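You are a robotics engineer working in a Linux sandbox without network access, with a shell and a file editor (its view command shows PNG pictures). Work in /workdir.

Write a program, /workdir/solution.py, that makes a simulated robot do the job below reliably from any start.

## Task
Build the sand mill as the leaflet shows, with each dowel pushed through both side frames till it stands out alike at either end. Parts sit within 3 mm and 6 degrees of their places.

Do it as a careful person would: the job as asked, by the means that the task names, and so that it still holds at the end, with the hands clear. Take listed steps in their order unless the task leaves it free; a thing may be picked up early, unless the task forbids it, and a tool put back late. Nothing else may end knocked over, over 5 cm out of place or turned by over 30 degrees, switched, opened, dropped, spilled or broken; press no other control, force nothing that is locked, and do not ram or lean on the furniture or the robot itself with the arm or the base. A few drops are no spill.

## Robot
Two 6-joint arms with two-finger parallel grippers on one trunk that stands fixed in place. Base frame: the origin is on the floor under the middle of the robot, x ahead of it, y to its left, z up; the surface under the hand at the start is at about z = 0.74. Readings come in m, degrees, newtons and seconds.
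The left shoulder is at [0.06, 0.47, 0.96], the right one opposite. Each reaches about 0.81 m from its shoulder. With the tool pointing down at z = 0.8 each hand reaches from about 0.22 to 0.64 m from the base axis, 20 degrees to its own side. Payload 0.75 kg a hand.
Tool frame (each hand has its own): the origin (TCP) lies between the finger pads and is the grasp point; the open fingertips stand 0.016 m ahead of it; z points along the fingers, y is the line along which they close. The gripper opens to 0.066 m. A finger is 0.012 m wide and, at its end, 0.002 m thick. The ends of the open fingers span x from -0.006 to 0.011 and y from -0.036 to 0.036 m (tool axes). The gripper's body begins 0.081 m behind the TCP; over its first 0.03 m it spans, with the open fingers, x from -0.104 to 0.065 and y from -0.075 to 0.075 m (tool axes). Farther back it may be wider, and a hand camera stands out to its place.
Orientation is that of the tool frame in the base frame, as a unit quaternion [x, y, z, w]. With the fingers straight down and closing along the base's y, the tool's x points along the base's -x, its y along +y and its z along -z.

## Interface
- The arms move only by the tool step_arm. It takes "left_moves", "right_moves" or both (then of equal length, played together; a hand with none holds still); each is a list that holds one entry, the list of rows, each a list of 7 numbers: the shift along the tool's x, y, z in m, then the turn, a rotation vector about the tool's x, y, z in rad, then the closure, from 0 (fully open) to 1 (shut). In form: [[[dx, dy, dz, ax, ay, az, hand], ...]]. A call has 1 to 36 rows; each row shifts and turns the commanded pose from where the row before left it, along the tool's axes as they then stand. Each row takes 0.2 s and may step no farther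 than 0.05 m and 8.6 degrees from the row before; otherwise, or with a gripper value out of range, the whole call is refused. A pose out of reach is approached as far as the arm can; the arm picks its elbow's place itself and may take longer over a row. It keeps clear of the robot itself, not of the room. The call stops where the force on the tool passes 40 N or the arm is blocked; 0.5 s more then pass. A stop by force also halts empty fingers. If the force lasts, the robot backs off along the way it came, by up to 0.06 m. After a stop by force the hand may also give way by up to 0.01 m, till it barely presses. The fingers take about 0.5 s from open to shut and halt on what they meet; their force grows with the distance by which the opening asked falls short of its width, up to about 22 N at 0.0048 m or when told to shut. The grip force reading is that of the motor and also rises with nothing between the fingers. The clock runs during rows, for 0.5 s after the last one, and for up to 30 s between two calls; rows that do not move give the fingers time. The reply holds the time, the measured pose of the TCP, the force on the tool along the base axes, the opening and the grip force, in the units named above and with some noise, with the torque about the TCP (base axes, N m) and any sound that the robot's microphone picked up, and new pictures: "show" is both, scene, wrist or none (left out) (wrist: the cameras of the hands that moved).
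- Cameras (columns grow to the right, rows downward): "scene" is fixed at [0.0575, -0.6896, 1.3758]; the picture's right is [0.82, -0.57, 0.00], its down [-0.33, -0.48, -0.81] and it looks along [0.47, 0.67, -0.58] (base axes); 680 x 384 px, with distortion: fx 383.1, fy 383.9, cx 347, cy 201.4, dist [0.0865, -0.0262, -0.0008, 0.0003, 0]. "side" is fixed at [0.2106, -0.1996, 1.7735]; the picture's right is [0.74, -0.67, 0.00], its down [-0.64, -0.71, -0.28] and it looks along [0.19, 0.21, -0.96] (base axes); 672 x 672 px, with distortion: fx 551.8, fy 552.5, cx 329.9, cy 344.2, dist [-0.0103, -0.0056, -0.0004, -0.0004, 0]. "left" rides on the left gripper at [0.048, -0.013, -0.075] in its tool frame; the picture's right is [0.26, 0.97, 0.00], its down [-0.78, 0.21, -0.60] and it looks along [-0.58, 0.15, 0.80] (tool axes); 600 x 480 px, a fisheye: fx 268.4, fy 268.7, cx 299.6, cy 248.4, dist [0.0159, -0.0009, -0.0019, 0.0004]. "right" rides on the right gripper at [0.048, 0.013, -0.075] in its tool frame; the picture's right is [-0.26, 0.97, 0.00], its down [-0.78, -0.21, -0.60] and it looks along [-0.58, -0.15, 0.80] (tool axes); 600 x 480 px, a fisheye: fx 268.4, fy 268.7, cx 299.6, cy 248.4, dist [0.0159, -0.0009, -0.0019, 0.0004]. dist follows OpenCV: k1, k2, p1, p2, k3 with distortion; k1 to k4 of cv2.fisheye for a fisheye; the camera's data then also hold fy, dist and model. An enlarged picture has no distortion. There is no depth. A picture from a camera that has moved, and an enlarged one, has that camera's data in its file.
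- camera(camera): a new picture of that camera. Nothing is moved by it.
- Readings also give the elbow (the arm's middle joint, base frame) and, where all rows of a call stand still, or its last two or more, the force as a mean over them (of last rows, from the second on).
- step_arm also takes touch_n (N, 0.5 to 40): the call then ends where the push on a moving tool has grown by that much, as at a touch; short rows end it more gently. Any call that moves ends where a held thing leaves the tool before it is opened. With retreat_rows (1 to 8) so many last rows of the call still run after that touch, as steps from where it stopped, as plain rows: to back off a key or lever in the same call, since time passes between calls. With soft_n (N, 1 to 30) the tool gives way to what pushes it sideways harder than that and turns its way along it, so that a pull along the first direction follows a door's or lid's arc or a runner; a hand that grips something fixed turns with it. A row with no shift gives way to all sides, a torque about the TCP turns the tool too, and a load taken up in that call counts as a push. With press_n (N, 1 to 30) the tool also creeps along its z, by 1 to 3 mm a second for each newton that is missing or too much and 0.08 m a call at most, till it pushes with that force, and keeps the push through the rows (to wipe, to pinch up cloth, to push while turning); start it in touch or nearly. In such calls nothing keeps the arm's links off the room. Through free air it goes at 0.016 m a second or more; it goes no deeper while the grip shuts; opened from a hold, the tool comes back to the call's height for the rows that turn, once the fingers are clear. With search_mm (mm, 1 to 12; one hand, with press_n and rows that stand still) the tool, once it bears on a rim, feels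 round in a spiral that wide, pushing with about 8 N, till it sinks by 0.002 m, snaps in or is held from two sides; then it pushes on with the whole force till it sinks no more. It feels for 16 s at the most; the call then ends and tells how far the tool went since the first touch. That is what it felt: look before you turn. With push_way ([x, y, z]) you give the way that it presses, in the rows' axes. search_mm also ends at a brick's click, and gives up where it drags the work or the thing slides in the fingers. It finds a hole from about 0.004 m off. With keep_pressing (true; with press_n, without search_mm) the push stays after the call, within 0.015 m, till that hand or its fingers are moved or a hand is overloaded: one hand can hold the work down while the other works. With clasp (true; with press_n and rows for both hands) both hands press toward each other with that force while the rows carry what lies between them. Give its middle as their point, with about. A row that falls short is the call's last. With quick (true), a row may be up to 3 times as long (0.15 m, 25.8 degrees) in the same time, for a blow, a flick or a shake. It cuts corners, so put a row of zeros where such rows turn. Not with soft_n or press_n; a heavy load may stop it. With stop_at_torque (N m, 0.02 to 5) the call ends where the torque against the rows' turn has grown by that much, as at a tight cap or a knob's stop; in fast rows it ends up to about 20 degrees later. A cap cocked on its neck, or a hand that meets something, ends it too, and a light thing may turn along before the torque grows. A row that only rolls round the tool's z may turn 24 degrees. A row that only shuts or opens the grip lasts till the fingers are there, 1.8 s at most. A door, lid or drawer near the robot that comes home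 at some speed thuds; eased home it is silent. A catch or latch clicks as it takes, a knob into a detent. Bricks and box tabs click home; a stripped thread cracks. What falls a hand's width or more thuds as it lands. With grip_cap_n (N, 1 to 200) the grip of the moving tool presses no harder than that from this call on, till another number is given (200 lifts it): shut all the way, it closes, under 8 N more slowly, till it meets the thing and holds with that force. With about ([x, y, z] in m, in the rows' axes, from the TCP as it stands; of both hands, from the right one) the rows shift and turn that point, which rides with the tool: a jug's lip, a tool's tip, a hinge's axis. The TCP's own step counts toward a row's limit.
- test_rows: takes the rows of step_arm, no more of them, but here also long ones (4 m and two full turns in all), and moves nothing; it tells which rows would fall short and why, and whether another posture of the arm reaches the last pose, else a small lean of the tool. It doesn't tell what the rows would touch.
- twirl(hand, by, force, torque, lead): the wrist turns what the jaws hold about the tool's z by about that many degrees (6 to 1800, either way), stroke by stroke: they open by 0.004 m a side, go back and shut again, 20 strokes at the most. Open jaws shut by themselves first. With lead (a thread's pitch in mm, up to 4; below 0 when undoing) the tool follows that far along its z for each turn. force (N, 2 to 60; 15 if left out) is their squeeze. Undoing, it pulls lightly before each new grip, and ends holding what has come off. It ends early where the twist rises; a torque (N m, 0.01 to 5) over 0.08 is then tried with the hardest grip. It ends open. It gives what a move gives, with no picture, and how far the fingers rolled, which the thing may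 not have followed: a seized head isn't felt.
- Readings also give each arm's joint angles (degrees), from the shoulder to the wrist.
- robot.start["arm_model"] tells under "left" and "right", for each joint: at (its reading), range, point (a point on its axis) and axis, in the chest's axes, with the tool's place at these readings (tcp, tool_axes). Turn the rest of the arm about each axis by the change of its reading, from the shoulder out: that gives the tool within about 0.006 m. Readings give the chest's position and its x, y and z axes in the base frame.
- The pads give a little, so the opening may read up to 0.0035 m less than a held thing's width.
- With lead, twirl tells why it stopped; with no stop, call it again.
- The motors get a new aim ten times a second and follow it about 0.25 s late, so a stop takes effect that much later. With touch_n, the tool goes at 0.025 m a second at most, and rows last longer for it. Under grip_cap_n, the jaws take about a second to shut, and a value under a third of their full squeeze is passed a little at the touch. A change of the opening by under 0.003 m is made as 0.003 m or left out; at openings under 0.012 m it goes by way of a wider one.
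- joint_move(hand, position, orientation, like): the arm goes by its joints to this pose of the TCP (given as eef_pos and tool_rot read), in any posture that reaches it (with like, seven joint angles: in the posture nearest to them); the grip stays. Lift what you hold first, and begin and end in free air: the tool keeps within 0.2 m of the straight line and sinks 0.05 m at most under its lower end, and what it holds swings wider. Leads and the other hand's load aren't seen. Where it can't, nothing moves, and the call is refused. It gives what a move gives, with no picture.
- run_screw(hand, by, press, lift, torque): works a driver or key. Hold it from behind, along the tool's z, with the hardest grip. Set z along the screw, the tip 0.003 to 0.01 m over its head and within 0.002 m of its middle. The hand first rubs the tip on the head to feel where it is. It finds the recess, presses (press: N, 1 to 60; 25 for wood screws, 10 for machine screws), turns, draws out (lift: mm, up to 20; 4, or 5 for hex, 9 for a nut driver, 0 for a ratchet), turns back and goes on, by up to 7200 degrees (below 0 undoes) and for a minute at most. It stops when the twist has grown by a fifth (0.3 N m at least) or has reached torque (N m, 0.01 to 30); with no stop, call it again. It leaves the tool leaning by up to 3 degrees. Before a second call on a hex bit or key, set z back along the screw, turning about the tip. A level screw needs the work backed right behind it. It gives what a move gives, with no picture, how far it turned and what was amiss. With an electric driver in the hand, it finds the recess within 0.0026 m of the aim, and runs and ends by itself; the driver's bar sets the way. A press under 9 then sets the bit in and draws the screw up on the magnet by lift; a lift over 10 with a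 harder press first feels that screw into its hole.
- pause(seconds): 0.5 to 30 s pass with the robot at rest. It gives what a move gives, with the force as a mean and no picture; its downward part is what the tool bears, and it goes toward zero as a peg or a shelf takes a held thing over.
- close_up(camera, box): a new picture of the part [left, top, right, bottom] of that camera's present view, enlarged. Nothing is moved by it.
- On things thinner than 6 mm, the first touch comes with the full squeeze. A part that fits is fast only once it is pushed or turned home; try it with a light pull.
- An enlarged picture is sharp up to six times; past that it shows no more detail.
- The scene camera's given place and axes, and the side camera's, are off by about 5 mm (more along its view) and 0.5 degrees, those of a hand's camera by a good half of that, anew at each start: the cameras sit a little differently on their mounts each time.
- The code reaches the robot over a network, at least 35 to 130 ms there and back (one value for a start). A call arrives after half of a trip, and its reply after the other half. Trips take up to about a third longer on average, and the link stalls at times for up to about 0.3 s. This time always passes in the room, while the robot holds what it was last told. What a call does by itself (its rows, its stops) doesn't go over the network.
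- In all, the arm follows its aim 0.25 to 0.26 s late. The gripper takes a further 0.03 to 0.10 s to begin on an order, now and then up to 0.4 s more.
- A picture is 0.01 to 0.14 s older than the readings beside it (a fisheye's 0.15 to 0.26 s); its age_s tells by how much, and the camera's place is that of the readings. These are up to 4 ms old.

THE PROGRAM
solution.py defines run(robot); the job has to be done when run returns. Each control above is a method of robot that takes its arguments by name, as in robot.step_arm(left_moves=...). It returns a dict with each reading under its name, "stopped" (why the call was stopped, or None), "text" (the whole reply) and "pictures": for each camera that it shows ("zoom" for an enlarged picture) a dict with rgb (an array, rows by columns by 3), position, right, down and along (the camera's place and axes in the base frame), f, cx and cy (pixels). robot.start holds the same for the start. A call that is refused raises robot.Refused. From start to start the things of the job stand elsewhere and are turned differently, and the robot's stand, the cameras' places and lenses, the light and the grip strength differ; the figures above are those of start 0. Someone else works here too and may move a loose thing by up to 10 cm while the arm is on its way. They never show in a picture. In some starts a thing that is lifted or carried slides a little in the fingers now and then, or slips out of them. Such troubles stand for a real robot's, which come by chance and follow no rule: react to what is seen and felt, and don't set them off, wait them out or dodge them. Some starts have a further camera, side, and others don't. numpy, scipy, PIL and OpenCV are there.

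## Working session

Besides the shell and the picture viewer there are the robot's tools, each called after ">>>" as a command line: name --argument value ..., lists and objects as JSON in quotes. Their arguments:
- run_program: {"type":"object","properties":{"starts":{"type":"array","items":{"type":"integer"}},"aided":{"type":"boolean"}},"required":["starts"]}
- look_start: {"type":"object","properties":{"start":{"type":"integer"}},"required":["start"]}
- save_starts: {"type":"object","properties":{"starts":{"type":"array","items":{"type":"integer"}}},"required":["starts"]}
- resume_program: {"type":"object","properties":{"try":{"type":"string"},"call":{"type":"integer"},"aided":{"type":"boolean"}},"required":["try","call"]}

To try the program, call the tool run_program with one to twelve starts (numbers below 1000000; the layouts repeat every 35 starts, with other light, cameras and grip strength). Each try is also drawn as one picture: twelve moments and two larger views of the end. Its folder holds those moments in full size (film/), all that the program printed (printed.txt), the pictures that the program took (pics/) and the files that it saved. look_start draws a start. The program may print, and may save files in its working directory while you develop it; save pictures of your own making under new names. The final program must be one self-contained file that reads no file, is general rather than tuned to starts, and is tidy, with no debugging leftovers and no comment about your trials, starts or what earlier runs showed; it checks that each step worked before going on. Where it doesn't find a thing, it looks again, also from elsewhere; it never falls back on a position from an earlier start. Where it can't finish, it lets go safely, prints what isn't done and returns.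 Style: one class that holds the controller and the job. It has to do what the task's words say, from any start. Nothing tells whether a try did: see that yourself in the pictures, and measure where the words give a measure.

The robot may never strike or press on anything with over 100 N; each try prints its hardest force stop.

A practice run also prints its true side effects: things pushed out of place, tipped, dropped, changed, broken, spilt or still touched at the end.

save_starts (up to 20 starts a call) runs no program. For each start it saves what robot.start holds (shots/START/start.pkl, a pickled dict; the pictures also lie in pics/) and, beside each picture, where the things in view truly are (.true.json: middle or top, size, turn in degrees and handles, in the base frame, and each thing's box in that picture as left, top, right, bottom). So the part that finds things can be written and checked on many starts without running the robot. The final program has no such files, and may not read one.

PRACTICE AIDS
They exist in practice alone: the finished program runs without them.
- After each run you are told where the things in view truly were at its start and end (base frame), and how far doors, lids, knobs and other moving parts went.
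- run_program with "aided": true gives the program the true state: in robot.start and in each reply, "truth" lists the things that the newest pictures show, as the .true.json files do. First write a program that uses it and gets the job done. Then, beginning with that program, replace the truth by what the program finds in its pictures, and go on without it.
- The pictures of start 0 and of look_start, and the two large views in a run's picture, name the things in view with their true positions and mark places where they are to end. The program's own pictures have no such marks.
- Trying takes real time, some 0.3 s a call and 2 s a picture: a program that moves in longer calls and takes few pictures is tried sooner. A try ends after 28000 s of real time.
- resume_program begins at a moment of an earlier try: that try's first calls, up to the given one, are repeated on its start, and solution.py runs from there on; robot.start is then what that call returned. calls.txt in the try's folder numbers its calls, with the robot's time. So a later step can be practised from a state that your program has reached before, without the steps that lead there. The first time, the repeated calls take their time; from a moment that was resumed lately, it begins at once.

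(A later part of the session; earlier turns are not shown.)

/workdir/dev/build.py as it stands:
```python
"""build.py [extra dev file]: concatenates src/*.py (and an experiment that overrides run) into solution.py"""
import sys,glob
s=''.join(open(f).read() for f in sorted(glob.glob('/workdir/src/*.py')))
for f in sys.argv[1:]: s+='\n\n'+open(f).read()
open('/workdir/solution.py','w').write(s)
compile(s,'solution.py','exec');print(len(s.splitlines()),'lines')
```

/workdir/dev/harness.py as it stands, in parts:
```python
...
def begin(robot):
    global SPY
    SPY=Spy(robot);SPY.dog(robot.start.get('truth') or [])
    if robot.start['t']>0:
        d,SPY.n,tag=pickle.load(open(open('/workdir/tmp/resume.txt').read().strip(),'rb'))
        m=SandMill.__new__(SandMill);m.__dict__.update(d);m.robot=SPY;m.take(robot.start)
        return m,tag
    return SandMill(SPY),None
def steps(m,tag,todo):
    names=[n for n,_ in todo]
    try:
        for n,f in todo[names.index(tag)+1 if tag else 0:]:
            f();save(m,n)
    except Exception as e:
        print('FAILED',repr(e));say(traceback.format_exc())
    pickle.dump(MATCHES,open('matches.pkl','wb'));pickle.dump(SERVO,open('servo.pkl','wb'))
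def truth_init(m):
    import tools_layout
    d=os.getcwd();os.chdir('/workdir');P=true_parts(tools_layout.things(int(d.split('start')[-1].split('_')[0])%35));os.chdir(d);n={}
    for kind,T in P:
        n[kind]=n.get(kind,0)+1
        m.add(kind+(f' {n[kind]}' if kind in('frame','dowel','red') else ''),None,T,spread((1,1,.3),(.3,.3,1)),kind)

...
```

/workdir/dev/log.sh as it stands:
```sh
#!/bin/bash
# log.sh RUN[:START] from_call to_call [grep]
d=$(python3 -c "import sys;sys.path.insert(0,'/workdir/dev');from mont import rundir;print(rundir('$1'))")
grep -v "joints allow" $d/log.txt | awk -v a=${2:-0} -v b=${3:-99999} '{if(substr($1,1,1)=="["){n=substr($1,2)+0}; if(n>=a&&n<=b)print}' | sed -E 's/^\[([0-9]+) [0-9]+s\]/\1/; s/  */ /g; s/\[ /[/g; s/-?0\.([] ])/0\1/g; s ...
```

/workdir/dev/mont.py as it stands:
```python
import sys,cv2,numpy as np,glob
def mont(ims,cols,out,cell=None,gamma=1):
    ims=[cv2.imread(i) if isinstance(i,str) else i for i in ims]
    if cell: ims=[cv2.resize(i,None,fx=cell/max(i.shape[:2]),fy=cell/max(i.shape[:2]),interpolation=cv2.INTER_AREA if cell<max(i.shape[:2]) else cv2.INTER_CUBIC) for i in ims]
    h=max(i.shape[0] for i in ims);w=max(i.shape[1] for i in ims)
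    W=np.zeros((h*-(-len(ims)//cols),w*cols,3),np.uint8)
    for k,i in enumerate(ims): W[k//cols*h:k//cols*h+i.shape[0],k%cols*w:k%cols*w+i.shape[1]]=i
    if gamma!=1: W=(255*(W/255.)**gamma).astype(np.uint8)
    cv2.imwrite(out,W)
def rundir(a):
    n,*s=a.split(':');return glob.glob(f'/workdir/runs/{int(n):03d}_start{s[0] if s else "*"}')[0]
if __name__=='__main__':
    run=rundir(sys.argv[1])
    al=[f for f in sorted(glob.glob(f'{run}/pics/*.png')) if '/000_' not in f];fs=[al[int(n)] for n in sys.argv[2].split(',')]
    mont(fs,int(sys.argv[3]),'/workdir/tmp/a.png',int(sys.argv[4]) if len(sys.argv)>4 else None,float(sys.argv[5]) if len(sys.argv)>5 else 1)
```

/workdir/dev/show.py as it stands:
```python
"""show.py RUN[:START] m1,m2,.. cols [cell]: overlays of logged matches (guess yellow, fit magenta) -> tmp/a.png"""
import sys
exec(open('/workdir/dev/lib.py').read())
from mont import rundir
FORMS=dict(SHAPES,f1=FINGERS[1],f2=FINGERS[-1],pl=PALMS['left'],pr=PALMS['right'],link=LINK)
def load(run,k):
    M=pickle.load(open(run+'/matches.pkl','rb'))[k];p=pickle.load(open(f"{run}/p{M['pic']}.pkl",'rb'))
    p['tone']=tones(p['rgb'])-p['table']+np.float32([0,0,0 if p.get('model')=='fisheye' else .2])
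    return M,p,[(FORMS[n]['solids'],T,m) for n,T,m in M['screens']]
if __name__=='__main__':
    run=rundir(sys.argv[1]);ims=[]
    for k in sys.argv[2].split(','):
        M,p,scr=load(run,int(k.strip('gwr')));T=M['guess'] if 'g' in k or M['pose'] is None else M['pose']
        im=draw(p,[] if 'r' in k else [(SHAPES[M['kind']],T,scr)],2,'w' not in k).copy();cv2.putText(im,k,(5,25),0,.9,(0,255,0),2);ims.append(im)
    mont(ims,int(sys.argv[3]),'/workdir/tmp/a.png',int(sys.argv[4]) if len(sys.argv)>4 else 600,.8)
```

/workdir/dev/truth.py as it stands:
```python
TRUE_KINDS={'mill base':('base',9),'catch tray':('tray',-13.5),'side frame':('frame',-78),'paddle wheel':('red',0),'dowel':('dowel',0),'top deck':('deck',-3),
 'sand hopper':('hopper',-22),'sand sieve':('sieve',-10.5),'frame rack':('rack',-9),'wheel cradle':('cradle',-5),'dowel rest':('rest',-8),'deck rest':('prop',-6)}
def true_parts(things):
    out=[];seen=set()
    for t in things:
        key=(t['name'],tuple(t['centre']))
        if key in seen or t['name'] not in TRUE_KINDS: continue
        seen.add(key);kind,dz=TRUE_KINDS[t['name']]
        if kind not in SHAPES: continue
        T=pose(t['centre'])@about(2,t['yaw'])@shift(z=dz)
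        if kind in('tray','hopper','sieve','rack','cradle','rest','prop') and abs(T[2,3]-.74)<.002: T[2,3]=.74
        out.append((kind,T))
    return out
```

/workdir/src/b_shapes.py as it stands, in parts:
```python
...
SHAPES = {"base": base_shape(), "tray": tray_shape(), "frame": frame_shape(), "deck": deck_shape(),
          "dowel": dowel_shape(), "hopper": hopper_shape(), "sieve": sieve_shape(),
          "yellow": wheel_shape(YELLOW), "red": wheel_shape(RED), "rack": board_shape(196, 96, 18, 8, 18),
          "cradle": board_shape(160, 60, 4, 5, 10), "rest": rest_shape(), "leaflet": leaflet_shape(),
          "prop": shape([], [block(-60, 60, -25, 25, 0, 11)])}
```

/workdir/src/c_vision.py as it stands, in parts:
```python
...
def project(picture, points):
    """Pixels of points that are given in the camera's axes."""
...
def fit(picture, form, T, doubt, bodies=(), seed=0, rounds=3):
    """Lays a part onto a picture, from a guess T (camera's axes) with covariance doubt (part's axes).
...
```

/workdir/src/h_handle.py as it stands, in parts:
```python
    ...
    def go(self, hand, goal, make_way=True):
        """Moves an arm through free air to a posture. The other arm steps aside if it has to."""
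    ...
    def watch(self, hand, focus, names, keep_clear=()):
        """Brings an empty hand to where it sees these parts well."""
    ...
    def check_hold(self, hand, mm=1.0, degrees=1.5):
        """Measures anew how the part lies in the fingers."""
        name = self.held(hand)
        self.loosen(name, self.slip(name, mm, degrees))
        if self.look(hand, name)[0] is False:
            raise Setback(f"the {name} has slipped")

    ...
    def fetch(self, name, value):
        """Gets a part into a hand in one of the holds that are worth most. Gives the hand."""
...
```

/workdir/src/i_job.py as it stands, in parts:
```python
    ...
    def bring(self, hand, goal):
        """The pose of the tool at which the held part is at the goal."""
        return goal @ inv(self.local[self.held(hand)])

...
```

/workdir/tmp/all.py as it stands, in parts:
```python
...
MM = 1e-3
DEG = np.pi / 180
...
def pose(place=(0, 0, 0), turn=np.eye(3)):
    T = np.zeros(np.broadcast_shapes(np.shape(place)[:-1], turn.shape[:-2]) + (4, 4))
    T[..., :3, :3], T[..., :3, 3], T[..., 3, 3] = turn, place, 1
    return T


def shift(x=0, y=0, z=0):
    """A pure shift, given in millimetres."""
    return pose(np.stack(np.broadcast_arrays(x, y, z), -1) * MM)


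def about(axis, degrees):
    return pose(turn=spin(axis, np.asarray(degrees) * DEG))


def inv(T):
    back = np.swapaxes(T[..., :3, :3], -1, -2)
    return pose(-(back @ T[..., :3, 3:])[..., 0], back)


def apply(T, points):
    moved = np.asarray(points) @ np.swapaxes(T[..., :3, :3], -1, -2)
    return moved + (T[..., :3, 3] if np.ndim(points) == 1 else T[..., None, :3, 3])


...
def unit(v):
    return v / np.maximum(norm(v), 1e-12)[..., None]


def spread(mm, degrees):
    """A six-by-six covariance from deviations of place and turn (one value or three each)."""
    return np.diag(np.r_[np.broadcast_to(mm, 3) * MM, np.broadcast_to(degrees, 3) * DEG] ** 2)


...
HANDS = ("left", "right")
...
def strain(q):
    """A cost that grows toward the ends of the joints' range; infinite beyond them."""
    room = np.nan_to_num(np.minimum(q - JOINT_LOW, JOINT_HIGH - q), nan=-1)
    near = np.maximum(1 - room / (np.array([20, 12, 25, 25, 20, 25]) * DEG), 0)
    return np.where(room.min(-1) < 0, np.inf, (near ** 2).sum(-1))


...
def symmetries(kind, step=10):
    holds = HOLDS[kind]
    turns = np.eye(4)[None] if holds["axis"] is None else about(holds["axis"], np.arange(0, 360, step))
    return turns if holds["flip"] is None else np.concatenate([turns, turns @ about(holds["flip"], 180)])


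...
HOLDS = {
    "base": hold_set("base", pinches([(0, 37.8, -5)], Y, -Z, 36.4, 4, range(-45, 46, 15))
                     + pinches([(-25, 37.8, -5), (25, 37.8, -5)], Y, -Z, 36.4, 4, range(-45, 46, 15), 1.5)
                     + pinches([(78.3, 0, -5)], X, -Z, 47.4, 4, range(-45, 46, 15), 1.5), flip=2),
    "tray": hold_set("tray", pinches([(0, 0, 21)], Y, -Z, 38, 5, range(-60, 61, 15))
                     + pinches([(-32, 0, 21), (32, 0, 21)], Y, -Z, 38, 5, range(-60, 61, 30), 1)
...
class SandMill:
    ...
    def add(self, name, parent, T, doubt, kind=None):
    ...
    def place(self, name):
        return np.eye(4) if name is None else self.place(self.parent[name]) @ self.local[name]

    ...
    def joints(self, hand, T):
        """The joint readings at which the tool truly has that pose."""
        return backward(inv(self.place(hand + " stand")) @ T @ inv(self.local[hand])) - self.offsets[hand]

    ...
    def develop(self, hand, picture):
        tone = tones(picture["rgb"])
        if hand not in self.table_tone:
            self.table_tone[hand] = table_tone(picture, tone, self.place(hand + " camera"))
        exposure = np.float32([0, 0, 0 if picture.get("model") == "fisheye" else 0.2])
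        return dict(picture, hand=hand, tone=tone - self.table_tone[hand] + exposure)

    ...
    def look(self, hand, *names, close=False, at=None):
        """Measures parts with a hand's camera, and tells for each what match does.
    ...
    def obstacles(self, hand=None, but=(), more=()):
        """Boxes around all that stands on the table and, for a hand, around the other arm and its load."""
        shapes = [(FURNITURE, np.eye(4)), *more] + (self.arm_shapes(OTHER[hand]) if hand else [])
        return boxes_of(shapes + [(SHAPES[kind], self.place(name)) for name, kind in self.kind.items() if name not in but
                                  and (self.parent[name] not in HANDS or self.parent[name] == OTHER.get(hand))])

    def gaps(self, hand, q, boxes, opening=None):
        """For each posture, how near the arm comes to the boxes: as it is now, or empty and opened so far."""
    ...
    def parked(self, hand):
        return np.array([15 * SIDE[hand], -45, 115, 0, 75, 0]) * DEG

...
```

>>> run_program --starts '[38,73]' --aided true

```text
start 38: the program ran to its end; ended at 411 s after 306 calls; force stops 0; side effects: sand mill dowel is still touched; sand mill frame is still touched; picture: runs/033_start38/film.png
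truly, at the start (base frame, m): mill base middle [0.363, -0.075, 0.749], turned -1.0 degrees; catch tray middle [0.322, 0.147, 0.753], turned 10.0 degrees; side frame middle [0.616, 0.26, 0.836], turned -89.0 degrees; side frame middle [0.562, 0.259, 0.836], turned -89.0 degrees; paddle wheel middle [0.442, 0.037, 0.768], turned -67.0 degrees; paddle wheel middle [0.568, -0.096, 0.768], turned 69.0 degrees; dowel middle [0.269, -0.219, 0.755], turned -75.0 degrees; dowel middle [0.28, -0.261, 0.755], turned -75.0 degrees; dowel middle [0.292, -0.304, 0.755], turned -75.0 degrees; dowel middle [0.303, -0.346, 0.755], turned -75.0 degrees; top deck middle [0.524, -0.309, 0.755], turned -69.0 degrees; sand hopper middle [0.364, 0.425, 0.762], turned -180.0 degrees; sand sieve middle [0.441, 0.375, 0.75], turned -111.0 degrees; wheel cradle middle [0.405, -0.27, 0.745], turned -90.0 degrees; dowel rest middle [0.286, -0.282, 0.748], turned -75.0 degrees; deck rest middle [0.524, -0.309, 0.746], turned -69.0 degrees
truly, at the end (base frame, m): mill base middle [0.367, -0.075, 0.749], turned 0.0 degrees; catch tray middle [0.322, 0.147, 0.753], turned 10.0 degrees; side frame middle [0.367, -0.102, 0.836], turned 0.0 degrees; side frame middle [0.367, -0.053, 0.836], turned 0.0 degrees; paddle wheel middle [0.391, -0.077, 0.811], turned -1.0 degrees; paddle wheel middle [0.568, -0.096, 0.768], turned 69.0 degrees; dowel middle [0.391, -0.042, 0.812], turned 5.0 degrees; dowel middle [0.28, -0.261, 0.755], turned -75.0 degrees; dowel middle [0.292, -0.304, 0.755], turned -75.0 degrees; dowel middle [0.304, -0.346, 0.755], turned -75.0 degrees; top deck middle [0.524, -0.309, 0.755], turned -69.0 degrees; sand hopper middle [0.364, 0.425, 0.762], turned -180.0 degrees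; sand sieve middle [0.441, 0.375, 0.75], turned -111.0 degrees; wheel cradle middle [0.405, -0.27, 0.745], turned -90.0 degrees; deck rest middle [0.524, -0.309, 0.746], turned -69.0 degrees; dowel rest middle [0.286, -0.282, 0.748], turned -75.0 degrees
saved init call 10 t 30.9
saved wheels call 18 t 41.4
saved yellow call 39 t 72.8
saved f1 call 78 t 127.7
saved f2 call 126 t 198.4
FAILED Setback("the dowel 1 doesn't go through")

start 73: the program ran to its end; ended at 428 s after 313 calls; force stops 0; side effects: sand mill dowel is still touched; picture: runs/033_start73/film.png
truly, at the start (base frame, m): mill base middle [0.363, -0.075, 0.749], turned -1.0 degrees; catch tray middle [0.322, 0.147, 0.753], turned 10.0 degrees; side frame middle [0.616, 0.261, 0.836], turned -89.0 degrees; side frame middle [0.562, 0.259, 0.836], turned -89.0 degrees; paddle wheel middle [0.441, 0.037, 0.768], turned -67.0 degrees; paddle wheel middle [0.568, -0.096, 0.768], turned 69.0 degrees; dowel middle [0.269, -0.219, 0.755], turned -75.0 degrees; dowel middle [0.28, -0.261, 0.755], turned -75.0 degrees; dowel middle [0.292, -0.304, 0.755], turned -75.0 degrees; dowel middle [0.303, -0.346, 0.755], turned -75.0 degrees; top deck middle [0.524, -0.309, 0.755], turned -69.0 degrees; sand hopper middle [0.364, 0.425, 0.762], turned -180.0 degrees; sand sieve middle [0.441, 0.375, 0.75], turned -111.0 degrees; dowel rest middle [0.286, -0.282, 0.748], turned -75.0 degrees; wheel cradle middle [0.405, -0.27, 0.745], turned -90.0 degrees; deck rest middle [0.524, -0.309, 0.746], turned -69.0 degrees
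truly, at the end (base frame, m): mill base middle [0.364, -0.072, 0.749], turned 2.0 degrees; catch tray middle [0.322, 0.147, 0.753], turned 10.0 degrees; side frame middle [0.365, -0.098, 0.836], turned 2.0 degrees; side frame middle [0.363, -0.048, 0.836], turned 2.0 degrees; paddle wheel middle [0.389, -0.072, 0.809], turned -172.0 degrees; paddle wheel middle [0.568, -0.096, 0.768], turned 69.0 degrees; dowel middle [0.387, -0.041, 0.813], turned 157.0 degrees; dowel middle [0.28, -0.261, 0.755], turned -75.0 degrees; dowel middle [0.292, -0.304, 0.755], turned -75.0 degrees; dowel middle [0.303, -0.346, 0.755], turned -75.0 degrees; top deck middle [0.524, -0.309, 0.755], turned -69.0 degrees; sand hopper middle [0.364, 0.425, 0.762], turned -180.0 degrees; sand sieve middle [0.441, 0.375, 0.75], turned -111.0 degrees; wheel cradle middle [0.405, -0.27, 0.745], turned -90.0 degrees; deck rest middle [0.524, -0.309, 0.746], turned -69.0 degrees; dowel rest middle [0.286, -0.282, 0.748], turned -75.0 degrees
saved init call 11 t 31.7
saved wheels call 19 t 40.6
saved yellow call 39 t 71.1
saved f1 call 76 t 128.3
saved f2 call 123 t 201.8
FAILED Setback("the dowel 1 doesn't go through")
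```

```bash
cd /workdir; dev/log.sh 033:38 150 400 'FED|lined|lower|brace|STATUS|TRUTH|feed r0|let_go|WIDE|False' | cut -c1-130 | head -70
```

```text
179 lined up 0.53 ((0.59), (61.61))
180 lower 21.6 -> 23.2 aside 0.5 [0.2, 0.9, 0.9]
181 lower 17.0 -> 15.5 aside 0.9 [1.2, 1.3, 0.6]
182 lower 12.5 -> 13.9 aside 1.0 [1.7, 1.4, 0.7]
183 lower 16.0 -> 16.5 aside 0.6 [0.6, 0.5, -2.6]
184 lower 13.5 -> 13.4 aside 0.3 [0.9, 0.4, 1.7]
185 lower 8.4 -> 7.7 aside 1.1 [0.4, 0.2, 0.2]
186 lower 0.0 -> -0.4 aside 0.4 [0.2, -0.2, 1.0]
191 lower 10.5 -> 10.4 aside 0.4 [0.5, 0.1, 0.4]
192 lower 0.0 -> 0.2 aside 1.0 [0.3, 0.4, 0.5]
208 m102 p70 r frame 1 WIDE 0.73/0.36 n274 s3 [-0.1 -0.1 -0.1 3.2 0.1 -0.1]
211 lined up 1.39 ((0.50), (82.14))
212 feed r0.0 [0.8 -78.6 0.8 -0.1 -0.3 -0.1] [-2.4, 1.9, 1.6] [-1.7, -2.0, -1.2]
213 feed r0.0 [-0.4 -75.2 0.3 -0.2 -0.4 0 ] [-1.8, 2.2, 0.4] [-0.5, -1.6, 0.3]
214 feed r0.0 [-0.8 -71.1 0.3 -0.2 -0.4 0 ] [-2.5, 1.8, 2.0] [-0.9, -2.9, -0.7]
216 FED [-0.6 -71.3 0.1 -0.1 -0.5 -0.1] lean [(-3.1), (-0.0)] base [365.6 -76.8 -0.7]
217 feed r0.0 [1.2 -68.9 -1.1 -0.2 -0.4 -0.2] [-3.0, 2.7, 2.5] [-1.6, -2.9, -1.0]
218 feed r0.0 [0.2 -68. -1.4 -0.4 -0.4 -0.4] [1.0, 1.8, 0.4] [-0.8, -1.2, -0.9]
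219 feed r0.0 [0.2 -67.3 -1.5 -0.6 -0.3 -0.4] [-1.9, 3.5, 1.1] [-0.7, -2.0, -0.5]
221 FED [1.4 -67.8 -0.4 -0.4 -0.1 1. ] lean [(-3.2), (-0.9)] base [365.9 -76.6 -0.8]
222 feed r0.0 [-1.1 -65.1 -0.8 0.6 -0.4 0.3] [-0.4, 0.1, 0.3] [-1.5, -1.3, -0.3]
223 feed r0.0 [-0.6 -63. -0.3 0.4 -0.5 0.4] [-2.1, 2.5, 1.9] [-1.2, -0.7, -0.1]
224 feed r0.0 [0.4 -61.3 -0.1 0.5 -0.4 0.2] [-2.3, 1.7, 1.2] [-0.2, -1.4, -0.8]
226 FED [0.6 -61.4 0.1 -0.8 -0.4 0.7] lean [(-3.2), (-0.8)] base [366. -76.6 -0.9]
227 feed r0.0 [1.5 -60 0.2 -0.6 -0.3 0.5] [-2.2, 1.9, 1.1] [-0.5, -1.1, -0.8]
228 feed r0.0 [0.1 -58.1 0.3 -0.4 -0.6 0.4] [0.1, -0.3, 0.1] [-1.0, -0.2, -0.3]
229 feed r0.0 [-1.6 -55. -0.1 -0.4 -0.4 0.6] [-1.7, 3.1, 1.6] [-0.2, -0.3, -0.5]
231 FED [-0.5 -55.2 0.1 -0.6 -0.3 -1. ] lean [(-3.2), (-0.7)] base [366.1 -76.6 -0.9]
232 feed r0.0 [0.4 -52.6 0.1 -0.4 -0.8 -1.4] [-2.6, 3.1, 1.4] [-0.5, -1.3, -1.2]
233 feed r0.0 [-0.3 -49.8 0.5 -0.4 -0.6 -1.4] [-1.2, 1.4, 0.1] [0.1, -0.5, -0.9]
234 feed r0.0 [-0.8 -46.4 0.2 -0.5 -0.7 -1.4] [-3.1, 3.2, 1.0] [-0.3, -0.5, -0.7]
236 FED [-0.1 -46.4 0.1 -0.6 -0.8 -0.1] lean [(-3.2), (-0.6)] base [366.2 -76.5 -0.9]
237 feed r0.0 [-0.3 -44.2 0.3 -0.3 -0.6 -0.3] [-2.7, 3.6, 1.4] [-0.4, -0.8, -0.3]
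238 feed r0.0 [0.2 -41.2 -0.3 -0.2 -0.7 -0.3] [-3.8, 2.6, 1.2] [-0.8, -0.9, -1.0]
239 feed r0.0 [0.5 -38.5 -0.4 -0.3 -0.8 -0.4] [-2.2, 2.3, 0.7] [0.9, -0.7, -0.8]
241 FED [0.9 -38.6 -0.4 -0.1 -0.8 0.1] lean [(-3.2), (-0.5)] base [366.2 -76.6 -0.9]
241 let_go right base 110
244 brace right dowel 1
251 braced [-1.1 -3. 0.5 0.3 0.1 0.2] lean [(-0.0), (-0.5)]
252 feed r0.0 [-0.6 -33.8 -2.3 0.7 -0.9 -1.5] [-3.2, 4.6, 2.7] [0.1, -0.3, 0.4]
253 feed r0.0 [-0.4 -32.7 -2.8 0.5 -0.6 -1.4] [0.3, 2.7, 2.1] [2.2, 1.3, 0.7]
254 feed r0.0 [0.8 -32.8 -2.2 0.1 -0.9 -1.6] [1.6, 1.4, 0.6] [1.4, 1.6, 0.7]
256 FED [0.5 -35.9 -0.5 1.4 -1.2 -2. ] lean [(0.1), (0.1)] base [367.6 -80.2 -0.9]
261 FED [1. -35.9 -0.5 1.6 -1. -0.9] lean [(0.0), (0.1)] base [367.6 -80.7 -0.9]
266 FED [0.9 -35.7 -0.3 0.7 -1. -0.9] lean [(0.0), (0.1)] base [367.6 -81. -1. ]
268 m194 p94 r frame 2 WIDE 0.87/0.71 n117 s2 [0.1 0.9 0.4 -2.9 -0.6 0.1]
269 lined up 1.56 ((1.50), (37.35))
271 m200 p96 r base WIDE 0.59/0.51 n53 s0 [0 1.6 0.1 0 0 0.6]
272 lined up 2.09 ((2.25), (37.53))
274 m208 p98 r base WIDE 0.55/0.46 n55 s0 [0.1 1.6 0.1 0 0 0.4]
275 lined up 1.79 ((2.20), (37.49))
277 m216 p100 r base WIDE 0.58/0.50 n56 s0 [0 1.6 0 0 0 0.5]
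278 lined up 2.42 ((2.65), (37.53))
279 feed r0.0 [-0.4 -36.7 -1.1 -0.1 -0.8 -0.8] [1.2, -0.3, 0.7] [0.8, 1.3, 0.4]
280 feed r0.0 [0.1 -34.5 -1.3 0 -1.1 -0.6] [-1.7, 2.7, 2.1] [0.7, 0.7, -0.7]
281 feed r0.0 [2. -33.5 -1.4 -0.1 -1.1 -1.1] [-1.7, 2.2, 2.2] [-0.6, -1.3, -1.4]
283 m230 p103 l frame 2 WIDE 0.88/0.84 n344 s2 [0.2 -0.4 -3. -0.4 0.6 0 ]
283 FED [0.4 -35.7 -0.3 -0.2 -1.1 -1.4] lean [(-0.1), (-0.1)] base [367.7 -75.9 0.5]
284 feed r0.0 [0.1 -35.2 -0.4 0.6 -1.1 -0.2] [-2.8, 1.9, 1.6] [-0.7, -1.5, -1.2]
285 feed r0.0 [-0.2 -33.2 -0.8 0.7 -1.2 0.2] [-1.0, 0.9, 1.2] [-0.8, -0.2, -0.8]
286 feed r0.0 [-0.4 -32.7 -1.6 0.9 -1. -0.1] [-2.8, 3.5, 1.3] [0.4, -1.0, -0.2]
288 FED [0.2 -34.6 -0.5 0.6 -1.2 0.3] lean [(-0.8), (-2.5)] base [368.1 -76.3 0.5]
293 FED [-0.3 -34.6 -0.4 0.6 -1.4 0.2] lean [(-0.7), (-2.3)] base [368.3 -76.9 0.4]
298 FED [-0.1 -34.7 -0.4 0.8 -1.6 1.4] lean [(-1.0), (-2.2)] base [368.4 -77.1 0.4]
300 m257 p110 r frame 1 WIDE 0.85/0.76 n188 s0 [0.4 -0.1 -0.4 -1. -0.1 0 ]
300 m258 p110 r frame 2 WIDE 0.85/0.73 n121 s3 [0.7 0.7 -0.4 -3.2 -0.3 0 ]
301 lined up 0.61 ((0.96), (36.10))
302 feed r0.0 [0.2 -34.4 -0.4 0.6 -1.1 1.4] [-2.2, 1.5, 1.0] [-0.6, -0.3, -0.1]
303 feed r0.0 [-0.4 -32.8 -0.5 0.7 -1.7 1.4] [-1.8, 2.3, 3.0] [0.1, 0.3, 0.5]
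304 feed r0.0 [-0.3 -32.4 -1.2 0.9 -0.9 1.4] [-1.6, 2.7, 1.5] [0.6, -0.7, -1.2]
```

```bash
cd /workdir && dev/log.sh 033:73 150 400 'FED|lined|brace|STATUS|TRUTH|let_go|WIDE' | cut -c1-130 | head -50
```

```text
156 m69 p55 rz yellow WIDE 0.75/0.64 n106 s6 [0.5 -0.7 1.3 -0.3 0.1 0.3]
174 lined up 0.81 ((1.58), (61.80))
177 lined up 1.00 ((1.14), (61.58))
204 lined up 2.00 ((1.68), (81.17))
209 lined up 0.91 ((0.69), (79.76))
214 FED [0.8 -71.5 -0.3 0 -0.1 0.1] lean [(0.0), (-0.5)] base [362.9 -73.8 -0.8]
219 FED [0.1 -65.9 -0.5 0 -0.2 0.2] lean [(-0.0), (-0.7)] base [363.4 -73.8 -0.9]
224 FED [-0.4 -61.7 0.2 -0.5 -0.4 -0.4] lean [(0.0), (-1.1)] base [363.7 -74. -0.9]
229 FED [0.1 -55.3 -0.3 0.4 -0.3 0.4] lean [(0.1), (-0.9)] base [364. -74. -0.9]
234 FED [0.4 -48.7 -0.3 0.2 -0.2 0.7] lean [(0.1), (-0.8)] base [364. -74. -1.]
239 FED [-0.5 -42.9 0 0.1 -0.4 -0.1] lean [(0.1), (-0.8)] base [364.1 -74.1 -0.9]
243 FED [0.2 -39. -0.4 0 -0.2 0.3] lean [(0.1), (-0.6)] base [364.2 -74.1 -1. ]
243 let_go right base 110
246 brace right dowel 1
253 braced [0.8 -0.1 -0.2 0.2 0 -0.1] lean [(0.1), (-0.0)]
258 FED [-1.2 -31.1 -0.1 -0.6 -0.3 -0.3] lean [(-0.0), (-0.0)] base [364.4 -74. -1. ]
263 FED [-1.3 -30.5 -0.1 -0.1 -0.1 -0.1] lean [(0.5), (0.3)] base [365.3 -76.4 -1.1]
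268 FED [0.1 -30.6 -0.5 0.4 -0.2 0 ] lean [(0.9), (0.6)] base [365.4 -77.3 -1.2]
273 FED [-1.1 -30.5 -0.1 0.9 -0.2 1.1] lean [(1.1), (0.7)] base [365.5 -77.9 -1.2]
275 m224 p102 r frame 2 WIDE 0.86/0.67 n153 s2 [-0.2 0.6 -0.1 -2.9 0 0.3]
276 lined up 0.63 ((0.71), (32.36))
281 FED [-1.3 -30.3 -0.1 0.4 -0.3 1.4] lean [(1.0), (0.5)] base [365.7 -78.1 -1.1]
286 FED [-0.3 -30.4 -0.5 -0.5 -0.4 -0.6] lean [(1.3), (0.8)] base [365.9 -79. -1.1]
291 FED [0.2 -30.4 -0.6 -0.7 -0.6 -1. ] lean [(1.8), (1.3)] base [365.7 -80.2 -1. ]
296 FED [-0.2 -30.4 -0.5 -0.1 -0.4 -0.6] lean [(1.8), (1.3)] base [365.6 -80.3 -0.9]
298 m264 p112 r frame 2 WIDE 0.84/0.66 n159 s2 [-0.5 0.6 -0.1 -2.4 -0.3 0.6]
299 lined up 1.10 ((2.26), (32.15))
301 m271 p114 r frame 1 WIDE 0.91/0.74 n211 s2 [-0.4 2. 0 1.2 0 1.1]
301 m272 p114 r frame 2 WIDE 0.87/0.74 n159 s1 [-0.7 2. 0.6 -0.5 -0.4 0.7]
302 lined up 2.01 ((1.67), (32.76))
304 m278 p116 r base WIDE 0.52/0.36 n77 s1 [-0.8 5.1 0 0 0 2. ]
304 m279 p116 r frame 1 WIDE 0.90/0.80 n225 s1 [-0.3 -2.1 -0.3 0.1 0.1 -1.2]
304 m280 p116 r frame 2 WIDE 0.86/0.71 n156 s2 [0.9 -2.3 0.4 0 -0.2 -1.2]
305 lined up 1.79 ((2.31), (32.67))
307 m287 p118 r frame 1 WIDE 0.91/0.83 n209 s1 [0.4 1.8 -0.1 -0.1 0 0.6]
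307 m288 p118 r frame 2 WIDE 0.82/0.68 n158 s1 [0 1.7 0.5 0.4 -0.1 0.7]
308 lined up 1.20 ((2.87), (32.48))
312 m296 p120 r frame 2 WIDE 0.87/0.78 n150 s4 [0 -1.7 -2.3 3.1 1. -0.2]
313 FED [-1.6 -30.3 0.3 -2.4 -0.5 -2.8] lean [(-0.7), (-0.6)] base [364.4 -72.8 2.1]
```

```bash
cd /workdir && grep -E " m[0-9]+ p(9[0-9]|1[01][0-9]) r dowel" runs/033_start73/log.txt | awk '{print $1,$3,$4}' | tr '\n' ' ' | cut -c1-400; grep -E " m[0-9]+ p(8[0-9]|9[0-9]) [rl] dowel" runs/033_start38/log.txt | awk '{print $1,$3,$4,$5}' | tr '\n' ' '; python3 - <<'E'
import pickle,cv2,numpy as np,sys
sys.path.insert(0,'dev')
from mont import mont
ims=[]
for s,ps in((73,(92,98,99)),(38,(86,90,91))):
    for p in ps:
        P=pickle.load(open(f'runs/033_start{s}/p{p}.pkl','rb'));im=P['rgb'][:,:,::-1]
        im=cv2.resize(im[20:320,130:470],None,fx=2,fy=2,interpolation=cv2.INTER_CUBIC).copy();cv2.putText(im,f"{s} p{p} {P['hand']}",(5,25),0,.9,(0,255,0),2);ims.append(im)
mont(ims,3,'tmp/a.png',600,.8)
E
```

```text
[242 m179 p90 [257 m193 p94 [262 m201 p96 [267 m209 p98 [272 m217 p100 [275 m225 p102 [280 m233 p104 [285 m241 p106 [290 m249 p108 [295 m257 p110 [298 m265 p112 [301 m273 p114 [304 m281 p116 [307 m289 p118 
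[230 m141 p80 r [231 m145 p81 l [235 m149 p82 r [236 m153 p83 l [240 m157 p84 r [241 m161 p85 l [255 m171 p88 r [256 m175 p89 l [260 m179 p90 r [261 m183 p91 l [265 m187 p92 r [266 m191 p93 l [268 m195 p94 r [269 m199 p95 l [271 m203 p96 r [272 m207 p97 l [274 m211 p98 r [275 m215 p99 l 
```

View /workdir/tmp/a.png

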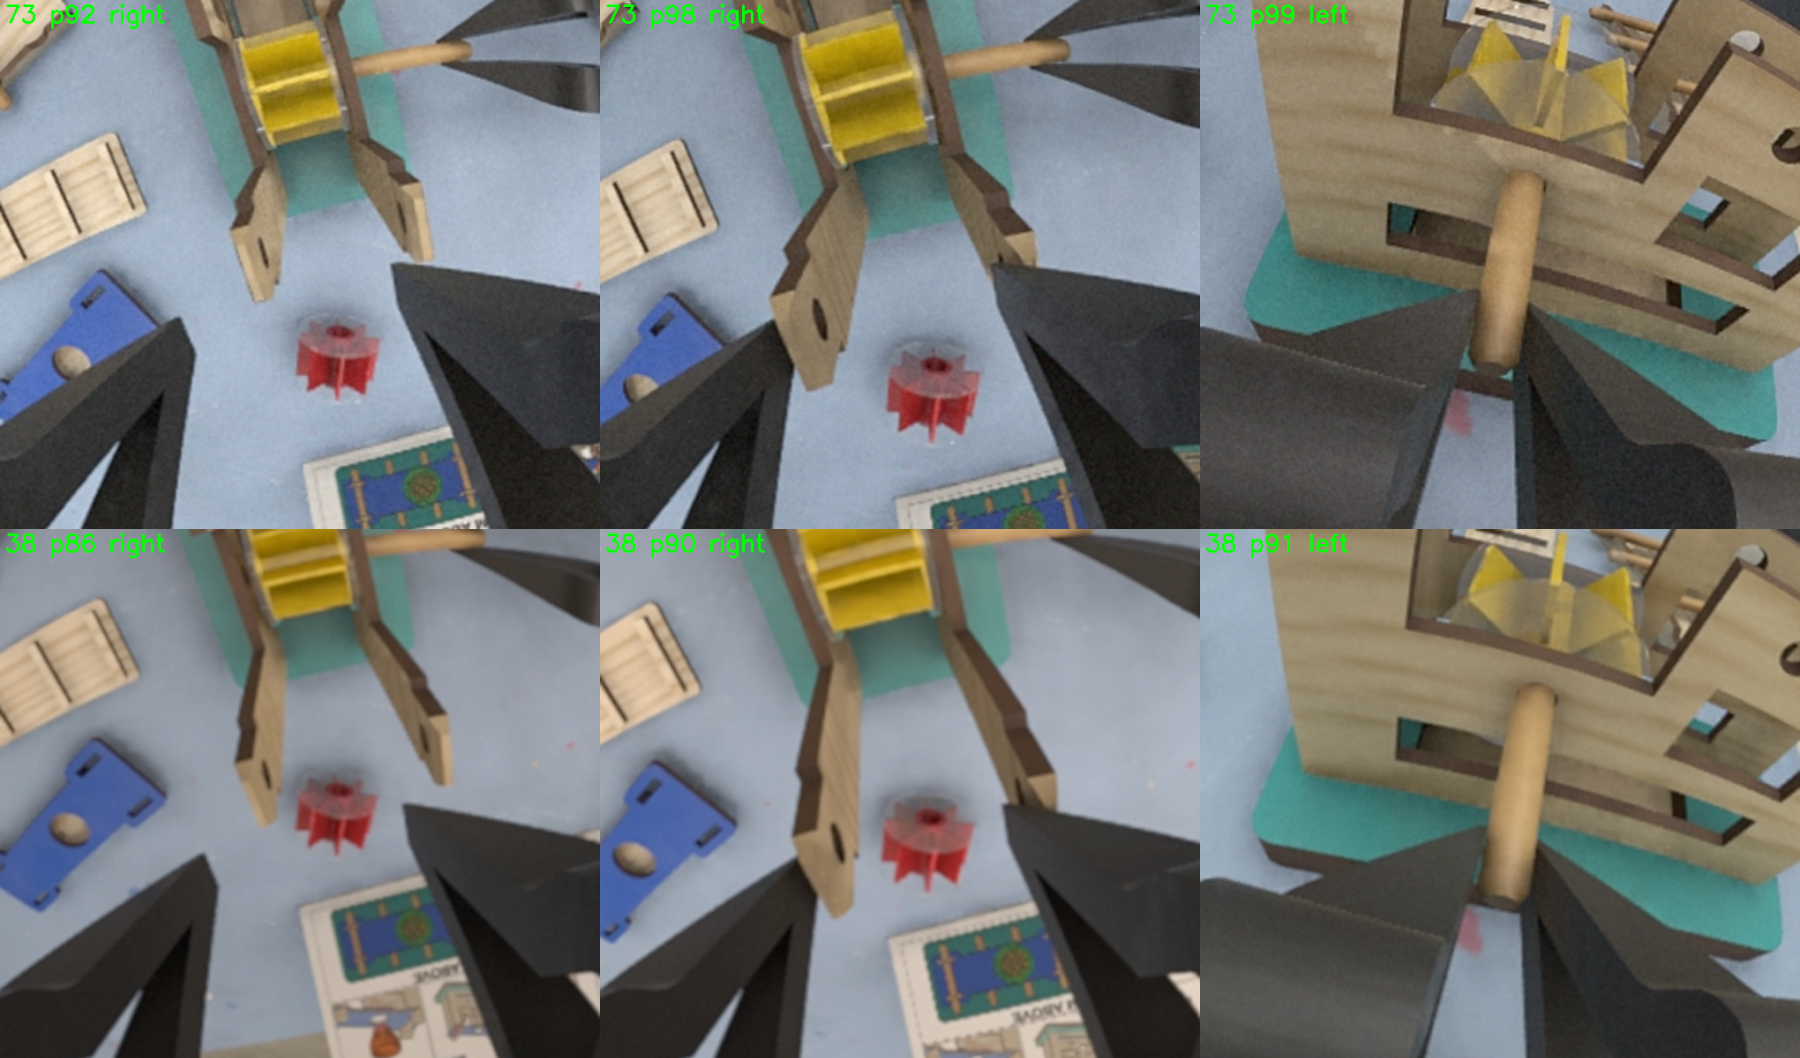

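```bash
cd /workdir && dev/log.sh 032:73 215 400 'FED|let_go' | cut -c1-110 | head -16; cat > tmp/w1.py <<'E'
import sys
sys.argv=['x']
exec(open('/workdir/dev/show.py').read().split("if __name__")[0])
for R,pics in(('033:73',(90,92,93,94,96,98,99,104,110)),('033:38',(84,86,87,88,90,91,92,104))):
    run=rundir(R);L=pickle.load(open(run+'/matches.pkl','rb'))
    for pic in pics:
        ks=[k for k,M in enumerate(L) if M['pic']==pic and M['kind']=='frame' and M['out']]
        if len(ks)<2: continue
        M,p,scr=load(run,ks[0]);A,B=(L[k]['pose'] for k in ks[:2]);mid=pose((apply(A,[.024,0,.054])+apply(B,[.024,0,.054]))/2,B[:3,:3])
        scr=[s for s in scr if s[0] is not SHAPES['yellow']['solids']]+[(SHAPES['frame']['solids'],A,.3*MM)]
        f=max((fit(p,SHAPES['yellow'],mid@about(1,a),spread(2,(3,8,3)),scr) for a in(0,11,22,33)),key=lambda f:f['share'] if f else 0)
        D=[M['pose'] for M in L if M['pic']==pic and M['kind']=='dowel']
        def ax(T): T=inv(mid)@T;y=T[:3,1]*np.sign(T[1,1]);return np.round(T[:3,3]/MM,1),np.round(y[::2]/DEG,1)
        print(R,pic,p['hand'][0],'%.2f'%f['share'],*ax(f['pose']),'dowel',*(ax(D[0]) if D and D[0] is not None else ()))
E
python3 tmp/w1.py
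```

```text
215 FED [1.1 -71.4 -1. 0.6 -0.1 1.3] lean [(0.0), (-0.8)] base [363.4 -74.6 -0.7]
220 FED [0.1 -63.1 -0.6 0.4 -0.5 0 ] lean [(0.1), (-1.3)] base [363.4 -74.7 -0.7]
225 FED [0.4 -59.4 -0.1 -0.1 -0.6 0.8] lean [(0.1), (-2.4)] base [363.9 -74.8 -0.7]
230 FED [-0.1 -52.1 -0.6 0.9 -0.7 0.7] lean [(0.0), (-2.4)] base [364. -74.7 -0.8]
233 FED [-0.4 -48.9 -0.6 1. -0.8 0.6] lean [(0.0), (-2.4)] base [363.9 -74.6 -0.7]
233 let_go right base 70
241 FED [-1.1 -39.7 -0.2 0.9 -1. -2. ] lean [(-3.3), (-3.4)] base [363.9 -74.9 -0.8]
246 FED [-0.2 -35.8 -0.4 -0.2 -1.5 -0.6] lean [(-3.2), (-3.9)] base [364.7 -76.7 -1.4]
251 FED [-1. -36. 0 -0.3 -1.1 0.7] lean [(-3.2), (-4.1)] base [366.3 -81.3 -2.9]
256 FED [-0.9 -35.9 0.2 -1. -1. 0.3] lean [(-3.1), (-3.9)] base [367.9 -85.9 -4.6]
261 FED [-1. -35.9 0.3 -0.4 -0.9 1.3] lean [(-3.1), (-4.0)] base [369.5 -88.8 -5.8]
275 FED [-0.2 -36.4 -0.1 -2. -0.8 -1.6] lean [(-2.9), (-3.5)] base [369. -89.5 -6. ]
280 FED [-0.7 -35.9 0 -0.9 -0.9 0.4] lean [(-2.9), (-3.8)] base [369.8 -90 -5.8]
285 FED [-0.6 -35.9 -0.1 0.1 -0.7 1.2] lean [(-3.0), (-3.8)] base [370.3 -91.7 -6.6]
290 FED [-0.1 -35.9 -0.1 -0.8 -1. 0.4] lean [(-3.0), (-3.7)] base [371.2 -94.6 -7.7]
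301 FED [-1.1 -35.7 0.3 -2. -1.5 -0.5] lean [(-2.9), (-3.5)] base [370.1 -92.7 -6.5]
033:73 90 r 0.83 [-0.3  1.   1.1] [-1.2 -0.7] dowel [-0.1 39.2 -0.2] [-0.8  0.4]
033:73 92 r 0.86 [ 0.  -0.9 -1.6] [-0.2 -0.4] dowel
033:73 93 r 0.82 [ 0.  -1.6 -1.6] [-0.3  2.3] dowel
033:73 94 r 0.80 [ 0.6 -3.7 -0.2] [-0.2  1.8] dowel [ 0.5 31.4  0.9] [-0.6  0.7]
033:73 96 r 0.85 [ 0.4 -1.4 -0.5] [0.2 1.7] dowel [ 0.6 30.5  1. ] [0.  1.3]
033:73 98 r 0.84 [ 0.2 -0.9 -0. ] [-0.2  2.4] dowel [ 0.2 30.6  0.4] [-0.1  0.1]
033:73 99 l 0.77 [ 0.2 -1.5 -0.4] [0.  1.1] dowel [ 0.2 30.6 -0.1] [-0.   0.3]
033:73 104 r 0.90 [ 0.6 -1.3 -0.8] [-0.3  1.7] dowel [ 0.5 30.7  1.2] [-0.6 -0.8]
033:73 110 r 0.86 [ 0.4 -1.  -0.2] [-0.1  1.9] dowel [ 0.5 30.5  0.4] [-0.4  1.9]
033:38 84 r 0.74 [0.3 3.2 1.2] [-1.2  1.8] dowel [ 1.3 38.4  0. ] [0.8 1.3]
033:38 86 r 0.83 [-1.3  0.6  1.7] [ 1.9 -0.5] dowel
033:38 87 r 0.79 [-0.7  0.5 -0.9] [1.1 3.9] dowel
033:38 88 r 0.79 [-0.8  0.4  1.4] [1.4 1.6] dowel [ 0.8 36.4 -1.4] [1.3 1.8]
033:38 90 r 0.75 [-1.9  1.5  3.5] [0.5 3.4] dowel [ 0.4 35.9 -1.1] [0.9 1.2]
033:38 91 l 0.74 [0.4 3.4 1.4] [1.3 1.8] dowel [ 0.2 35.9 -1. ] [1.3 0.9]
033:38 92 r 0.75 [-1.6  1.3  3.6] [-0.4  4.1] dowel [-0.  35.7 -0.5] [-0.1  0.5]
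033:38 104 r 0.75 [-1.5 -2.3  4. ] [ 1.1 -6.2] dowel [ 0.5 34.8 -1.4] [ 0.3 -2.3]
```

```bash
cd /workdir && cat > dev/x_t.py <<'E'
exec(open('/workdir/dev/harness.py').read())
def run(robot):
    m,tag=begin(robot)
    def job():
        truth_init(m)
        for h in HANDS: m.go(h,m.parked(h))
        for h in HANDS:
            m.watch(h,m.place('base')[:3,3],['base']);m.look(h,'base',close=True);m.go(h,m.parked(h))
        n='red 1';h='right';m.watch(h,m.place(n)[:3,3],[n]);p=m.develop(h,m.robot.camera(camera=h)['pictures'][h]);R=[]
        for k in('red','yellow'):
            for a in(0,15,30):
                f=fit(p,SHAPES[k],inv(m.place(h+' camera'))@m.place(n)@about(1,a),spread(2,(1,8,1)));R.append((f['share'],k,a,f['pose']))
        _,k,a,T=max(R,key=lambda r:r[0]);del m.kind[n];m.add(k,None,m.place(h+' camera')@T,spread(2,3),k);m.look(h,k,close=True)
        hand=m.fetch(k,{'right':np.r_[0,[np.inf]*(len(HOLDS[k]['cost'])-1)],'left':np.full(len(HOLDS[k]['cost']),np.inf)})
        ims=[]
        G=shift(420,-30,930)@symmetries(k,5);q=m.joints('right',m.bring('right',G));c=strain(q)+3*(1+m.bring('right',G)[:,2,2]);m.go('right',q[c.argmin()]);m.check_hold('right')
        for off in(0,6,14,25):
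            W=m.place(k);y=W[:3,1]*np.sign(W[1,1]);best=None
            D=Rotation.random(20000,m.dice).as_matrix();phi=m.dice.uniform(0,6.3,20000)
            e=unit(np.cross(y,Z));u=np.cross(e,y);d=np.cos(off*DEG)*y+np.sin(off*DEG)*u
            C=pose(W[:3,3]+.125*d,D);ok=(D[:,:,2]@-d>.95);tools=C[ok]@inv(m.local['left camera']);q=m.joints('left',tools);c=strain(q)+np.nan_to_num(np.abs(q-m.q['left']).max(1))
            for i in np.argsort(c)[:60]:
                if np.isfinite(c[i]) and m.gaps('left',q[i],m.obstacles('left'))>12*MM: best=q[i];break
            if best is None: print('none',off);continue
            m.go('left',best,False);m.look('left',k)
            px=project(m.lens['left'],apply(inv(m.place('left camera')),m.place(k)[:3,3]))
            ims.append(m.robot.close_up(camera='left',box=[int(v) for v in(*(px-45),*(px+45))])['pictures']['zoom']['rgb'][:,:,::-1])
        cv2.imwrite('/workdir/tmp/a.png',np.hstack([((i/255.)**.6*255).astype(np.uint8) for i in ims]))
    steps(m,tag,[('j',job)])
E
python3 dev/build.py dev/x_t.py
```

```text
1836 lines
```

>>> run_program --starts '[38]' --aided true

```text
start 38: the program ran to its end; ended at 73 s after 32 calls; force stops 0; side effects: sand mill yellow wheel is still touched; picture: runs/034_start38/film.png
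truly, at the start (base frame, m): mill base middle [0.363, -0.075, 0.749], turned -1.0 degrees; catch tray middle [0.322, 0.147, 0.753], turned 10.0 degrees; side frame middle [0.616, 0.26, 0.836], turned -89.0 degrees; side frame middle [0.562, 0.259, 0.836], turned -89.0 degrees; paddle wheel middle [0.442, 0.037, 0.768], turned -67.0 degrees; paddle wheel middle [0.568, -0.096, 0.768], turned 69.0 degrees; dowel middle [0.269, -0.219, 0.755], turned -75.0 degrees; dowel middle [0.28, -0.261, 0.755], turned -75.0 degrees; dowel middle [0.292, -0.304, 0.755], turned -75.0 degrees; dowel middle [0.303, -0.346, 0.755], turned -75.0 degrees; top deck middle [0.524, -0.309, 0.755], turned -69.0 degrees; sand hopper middle [0.364, 0.425, 0.762], turned -180.0 degrees; sand sieve middle [0.441, 0.375, 0.75], turned -111.0 degrees; wheel cradle middle [0.405, -0.27, 0.745], turned -90.0 degrees; dowel rest middle [0.286, -0.282, 0.748], turned -75.0 degrees; deck rest middle [0.524, -0.309, 0.746], turned -69.0 degrees
truly, at the end (base frame, m): mill base middle [0.363, -0.075, 0.749], turned -1.0 degrees; catch tray middle [0.322, 0.147, 0.753], turned 10.0 degrees; side frame middle [0.616, 0.26, 0.836], turned -89.0 degrees; side frame middle [0.562, 0.259, 0.836], turned -89.0 degrees; paddle wheel middle [0.414, -0.027, 0.931], turned 1.0 degrees; paddle wheel middle [0.568, -0.096, 0.768], turned 69.0 degrees; dowel middle [0.269, -0.219, 0.755], turned -75.0 degrees; dowel middle [0.28, -0.261, 0.755], turned -75.0 degrees; dowel middle [0.292, -0.304, 0.755], turned -75.0 degrees; dowel middle [0.303, -0.346, 0.755], turned -75.0 degrees; top deck middle [0.524, -0.309, 0.755], turned -69.0 degrees; sand hopper middle [0.364, 0.425, 0.762], turned -180.0 degrees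; sand sieve middle [0.441, 0.375, 0.75], turned -111.0 degrees; wheel cradle middle [0.405, -0.27, 0.745], turned -90.0 degrees; frame rack middle [0.589, 0.26, 0.749], turned -89.0 degrees; dowel rest middle [0.286, -0.282, 0.748], turned -75.0 degrees
none 6
none 14
none 25
saved j call 32 t 72.4
```

View /workdir/tmp/a.png

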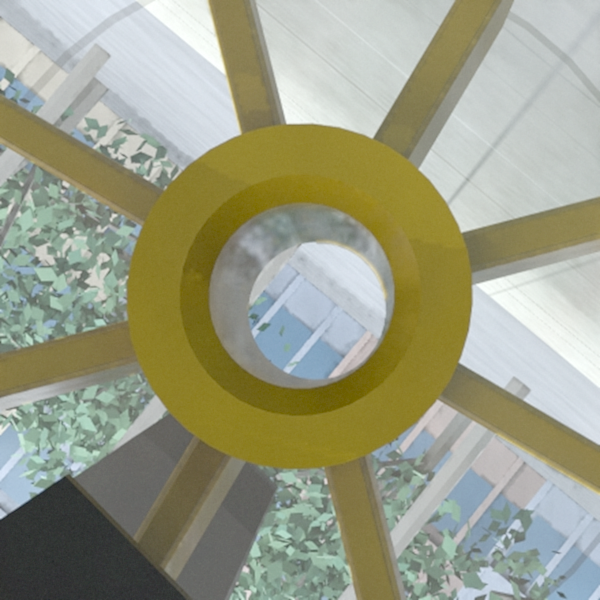

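```bash
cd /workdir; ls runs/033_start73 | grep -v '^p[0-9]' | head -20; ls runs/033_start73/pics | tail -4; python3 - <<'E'
import pickle
P=pickle.load(open('/workdir/shots/3/start.pkl','rb'))
import json,glob
for f in glob.glob('/workdir/shots/3/pics/*scene*.true.json'):
    d=json.load(open(f))
    for x in (d if isinstance(d,list) else d.get('things',[])):
        if 'wheel' in x['name'] and 'cradle' not in x['name'] or x['name']=='dowel': print(x)
E
```

```text
calls.txt
film
film.png
log.txt
matches.pkl
pics
printed.txt
servo.pkl
solution.py
state_f1.pkl
state_f2.pkl
state_init.pkl
state_wheels.pkl
state_yellow.pkl
352_right.json
352_right.png
353_left.json
353_left.png
{'name': 'paddle wheel', 'centre': [0.442, 0.037, 0.768], 'size': [0.056, 0.04, 0.056], 'yaw': -67.0, 'tilt': 0, 'foot_top_z': [0.74, 0.796], 'box': [314, 197, 327, 216]}
{'name': 'paddle wheel', 'centre': [0.568, -0.096, 0.768], 'size': [0.056, 0.04, 0.056], 'yaw': 69.0, 'tilt': 0, 'foot_top_z': [0.74, 0.796], 'box': [314, 166, 327, 180]}
{'name': 'dowel', 'centre': [0.269, -0.219, 0.755], 'size': [0.01, 0.096, 0.01], 'yaw': -75.0, 'tilt': 8, 'foot_top_z': [0.749, 0.761], 'box': [391, 192, 416, 204]}
{'name': 'dowel', 'centre': [0.28, -0.261, 0.755], 'size': [0.01, 0.096, 0.01], 'yaw': -75.0, 'tilt': 8, 'foot_top_z': [0.749, 0.761], 'box': [397, 186, 421, 196]}
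{'name': 'dowel', 'centre': [0.292, -0.304, 0.755], 'size': [0.01, 0.096, 0.01], 'yaw': -75.0, 'tilt': 8, 'foot_top_z': [0.749, 0.761], 'box': [402, 178, 426, 189]}
{'name': 'dowel', 'centre': [0.303, -0.346, 0.755], 'size': [0.01, 0.096, 0.01], 'yaw': -75.0, 'tilt': 8, 'foot_top_z': [0.749, 0.761], 'box': [407, 171, 431, 182]}
```

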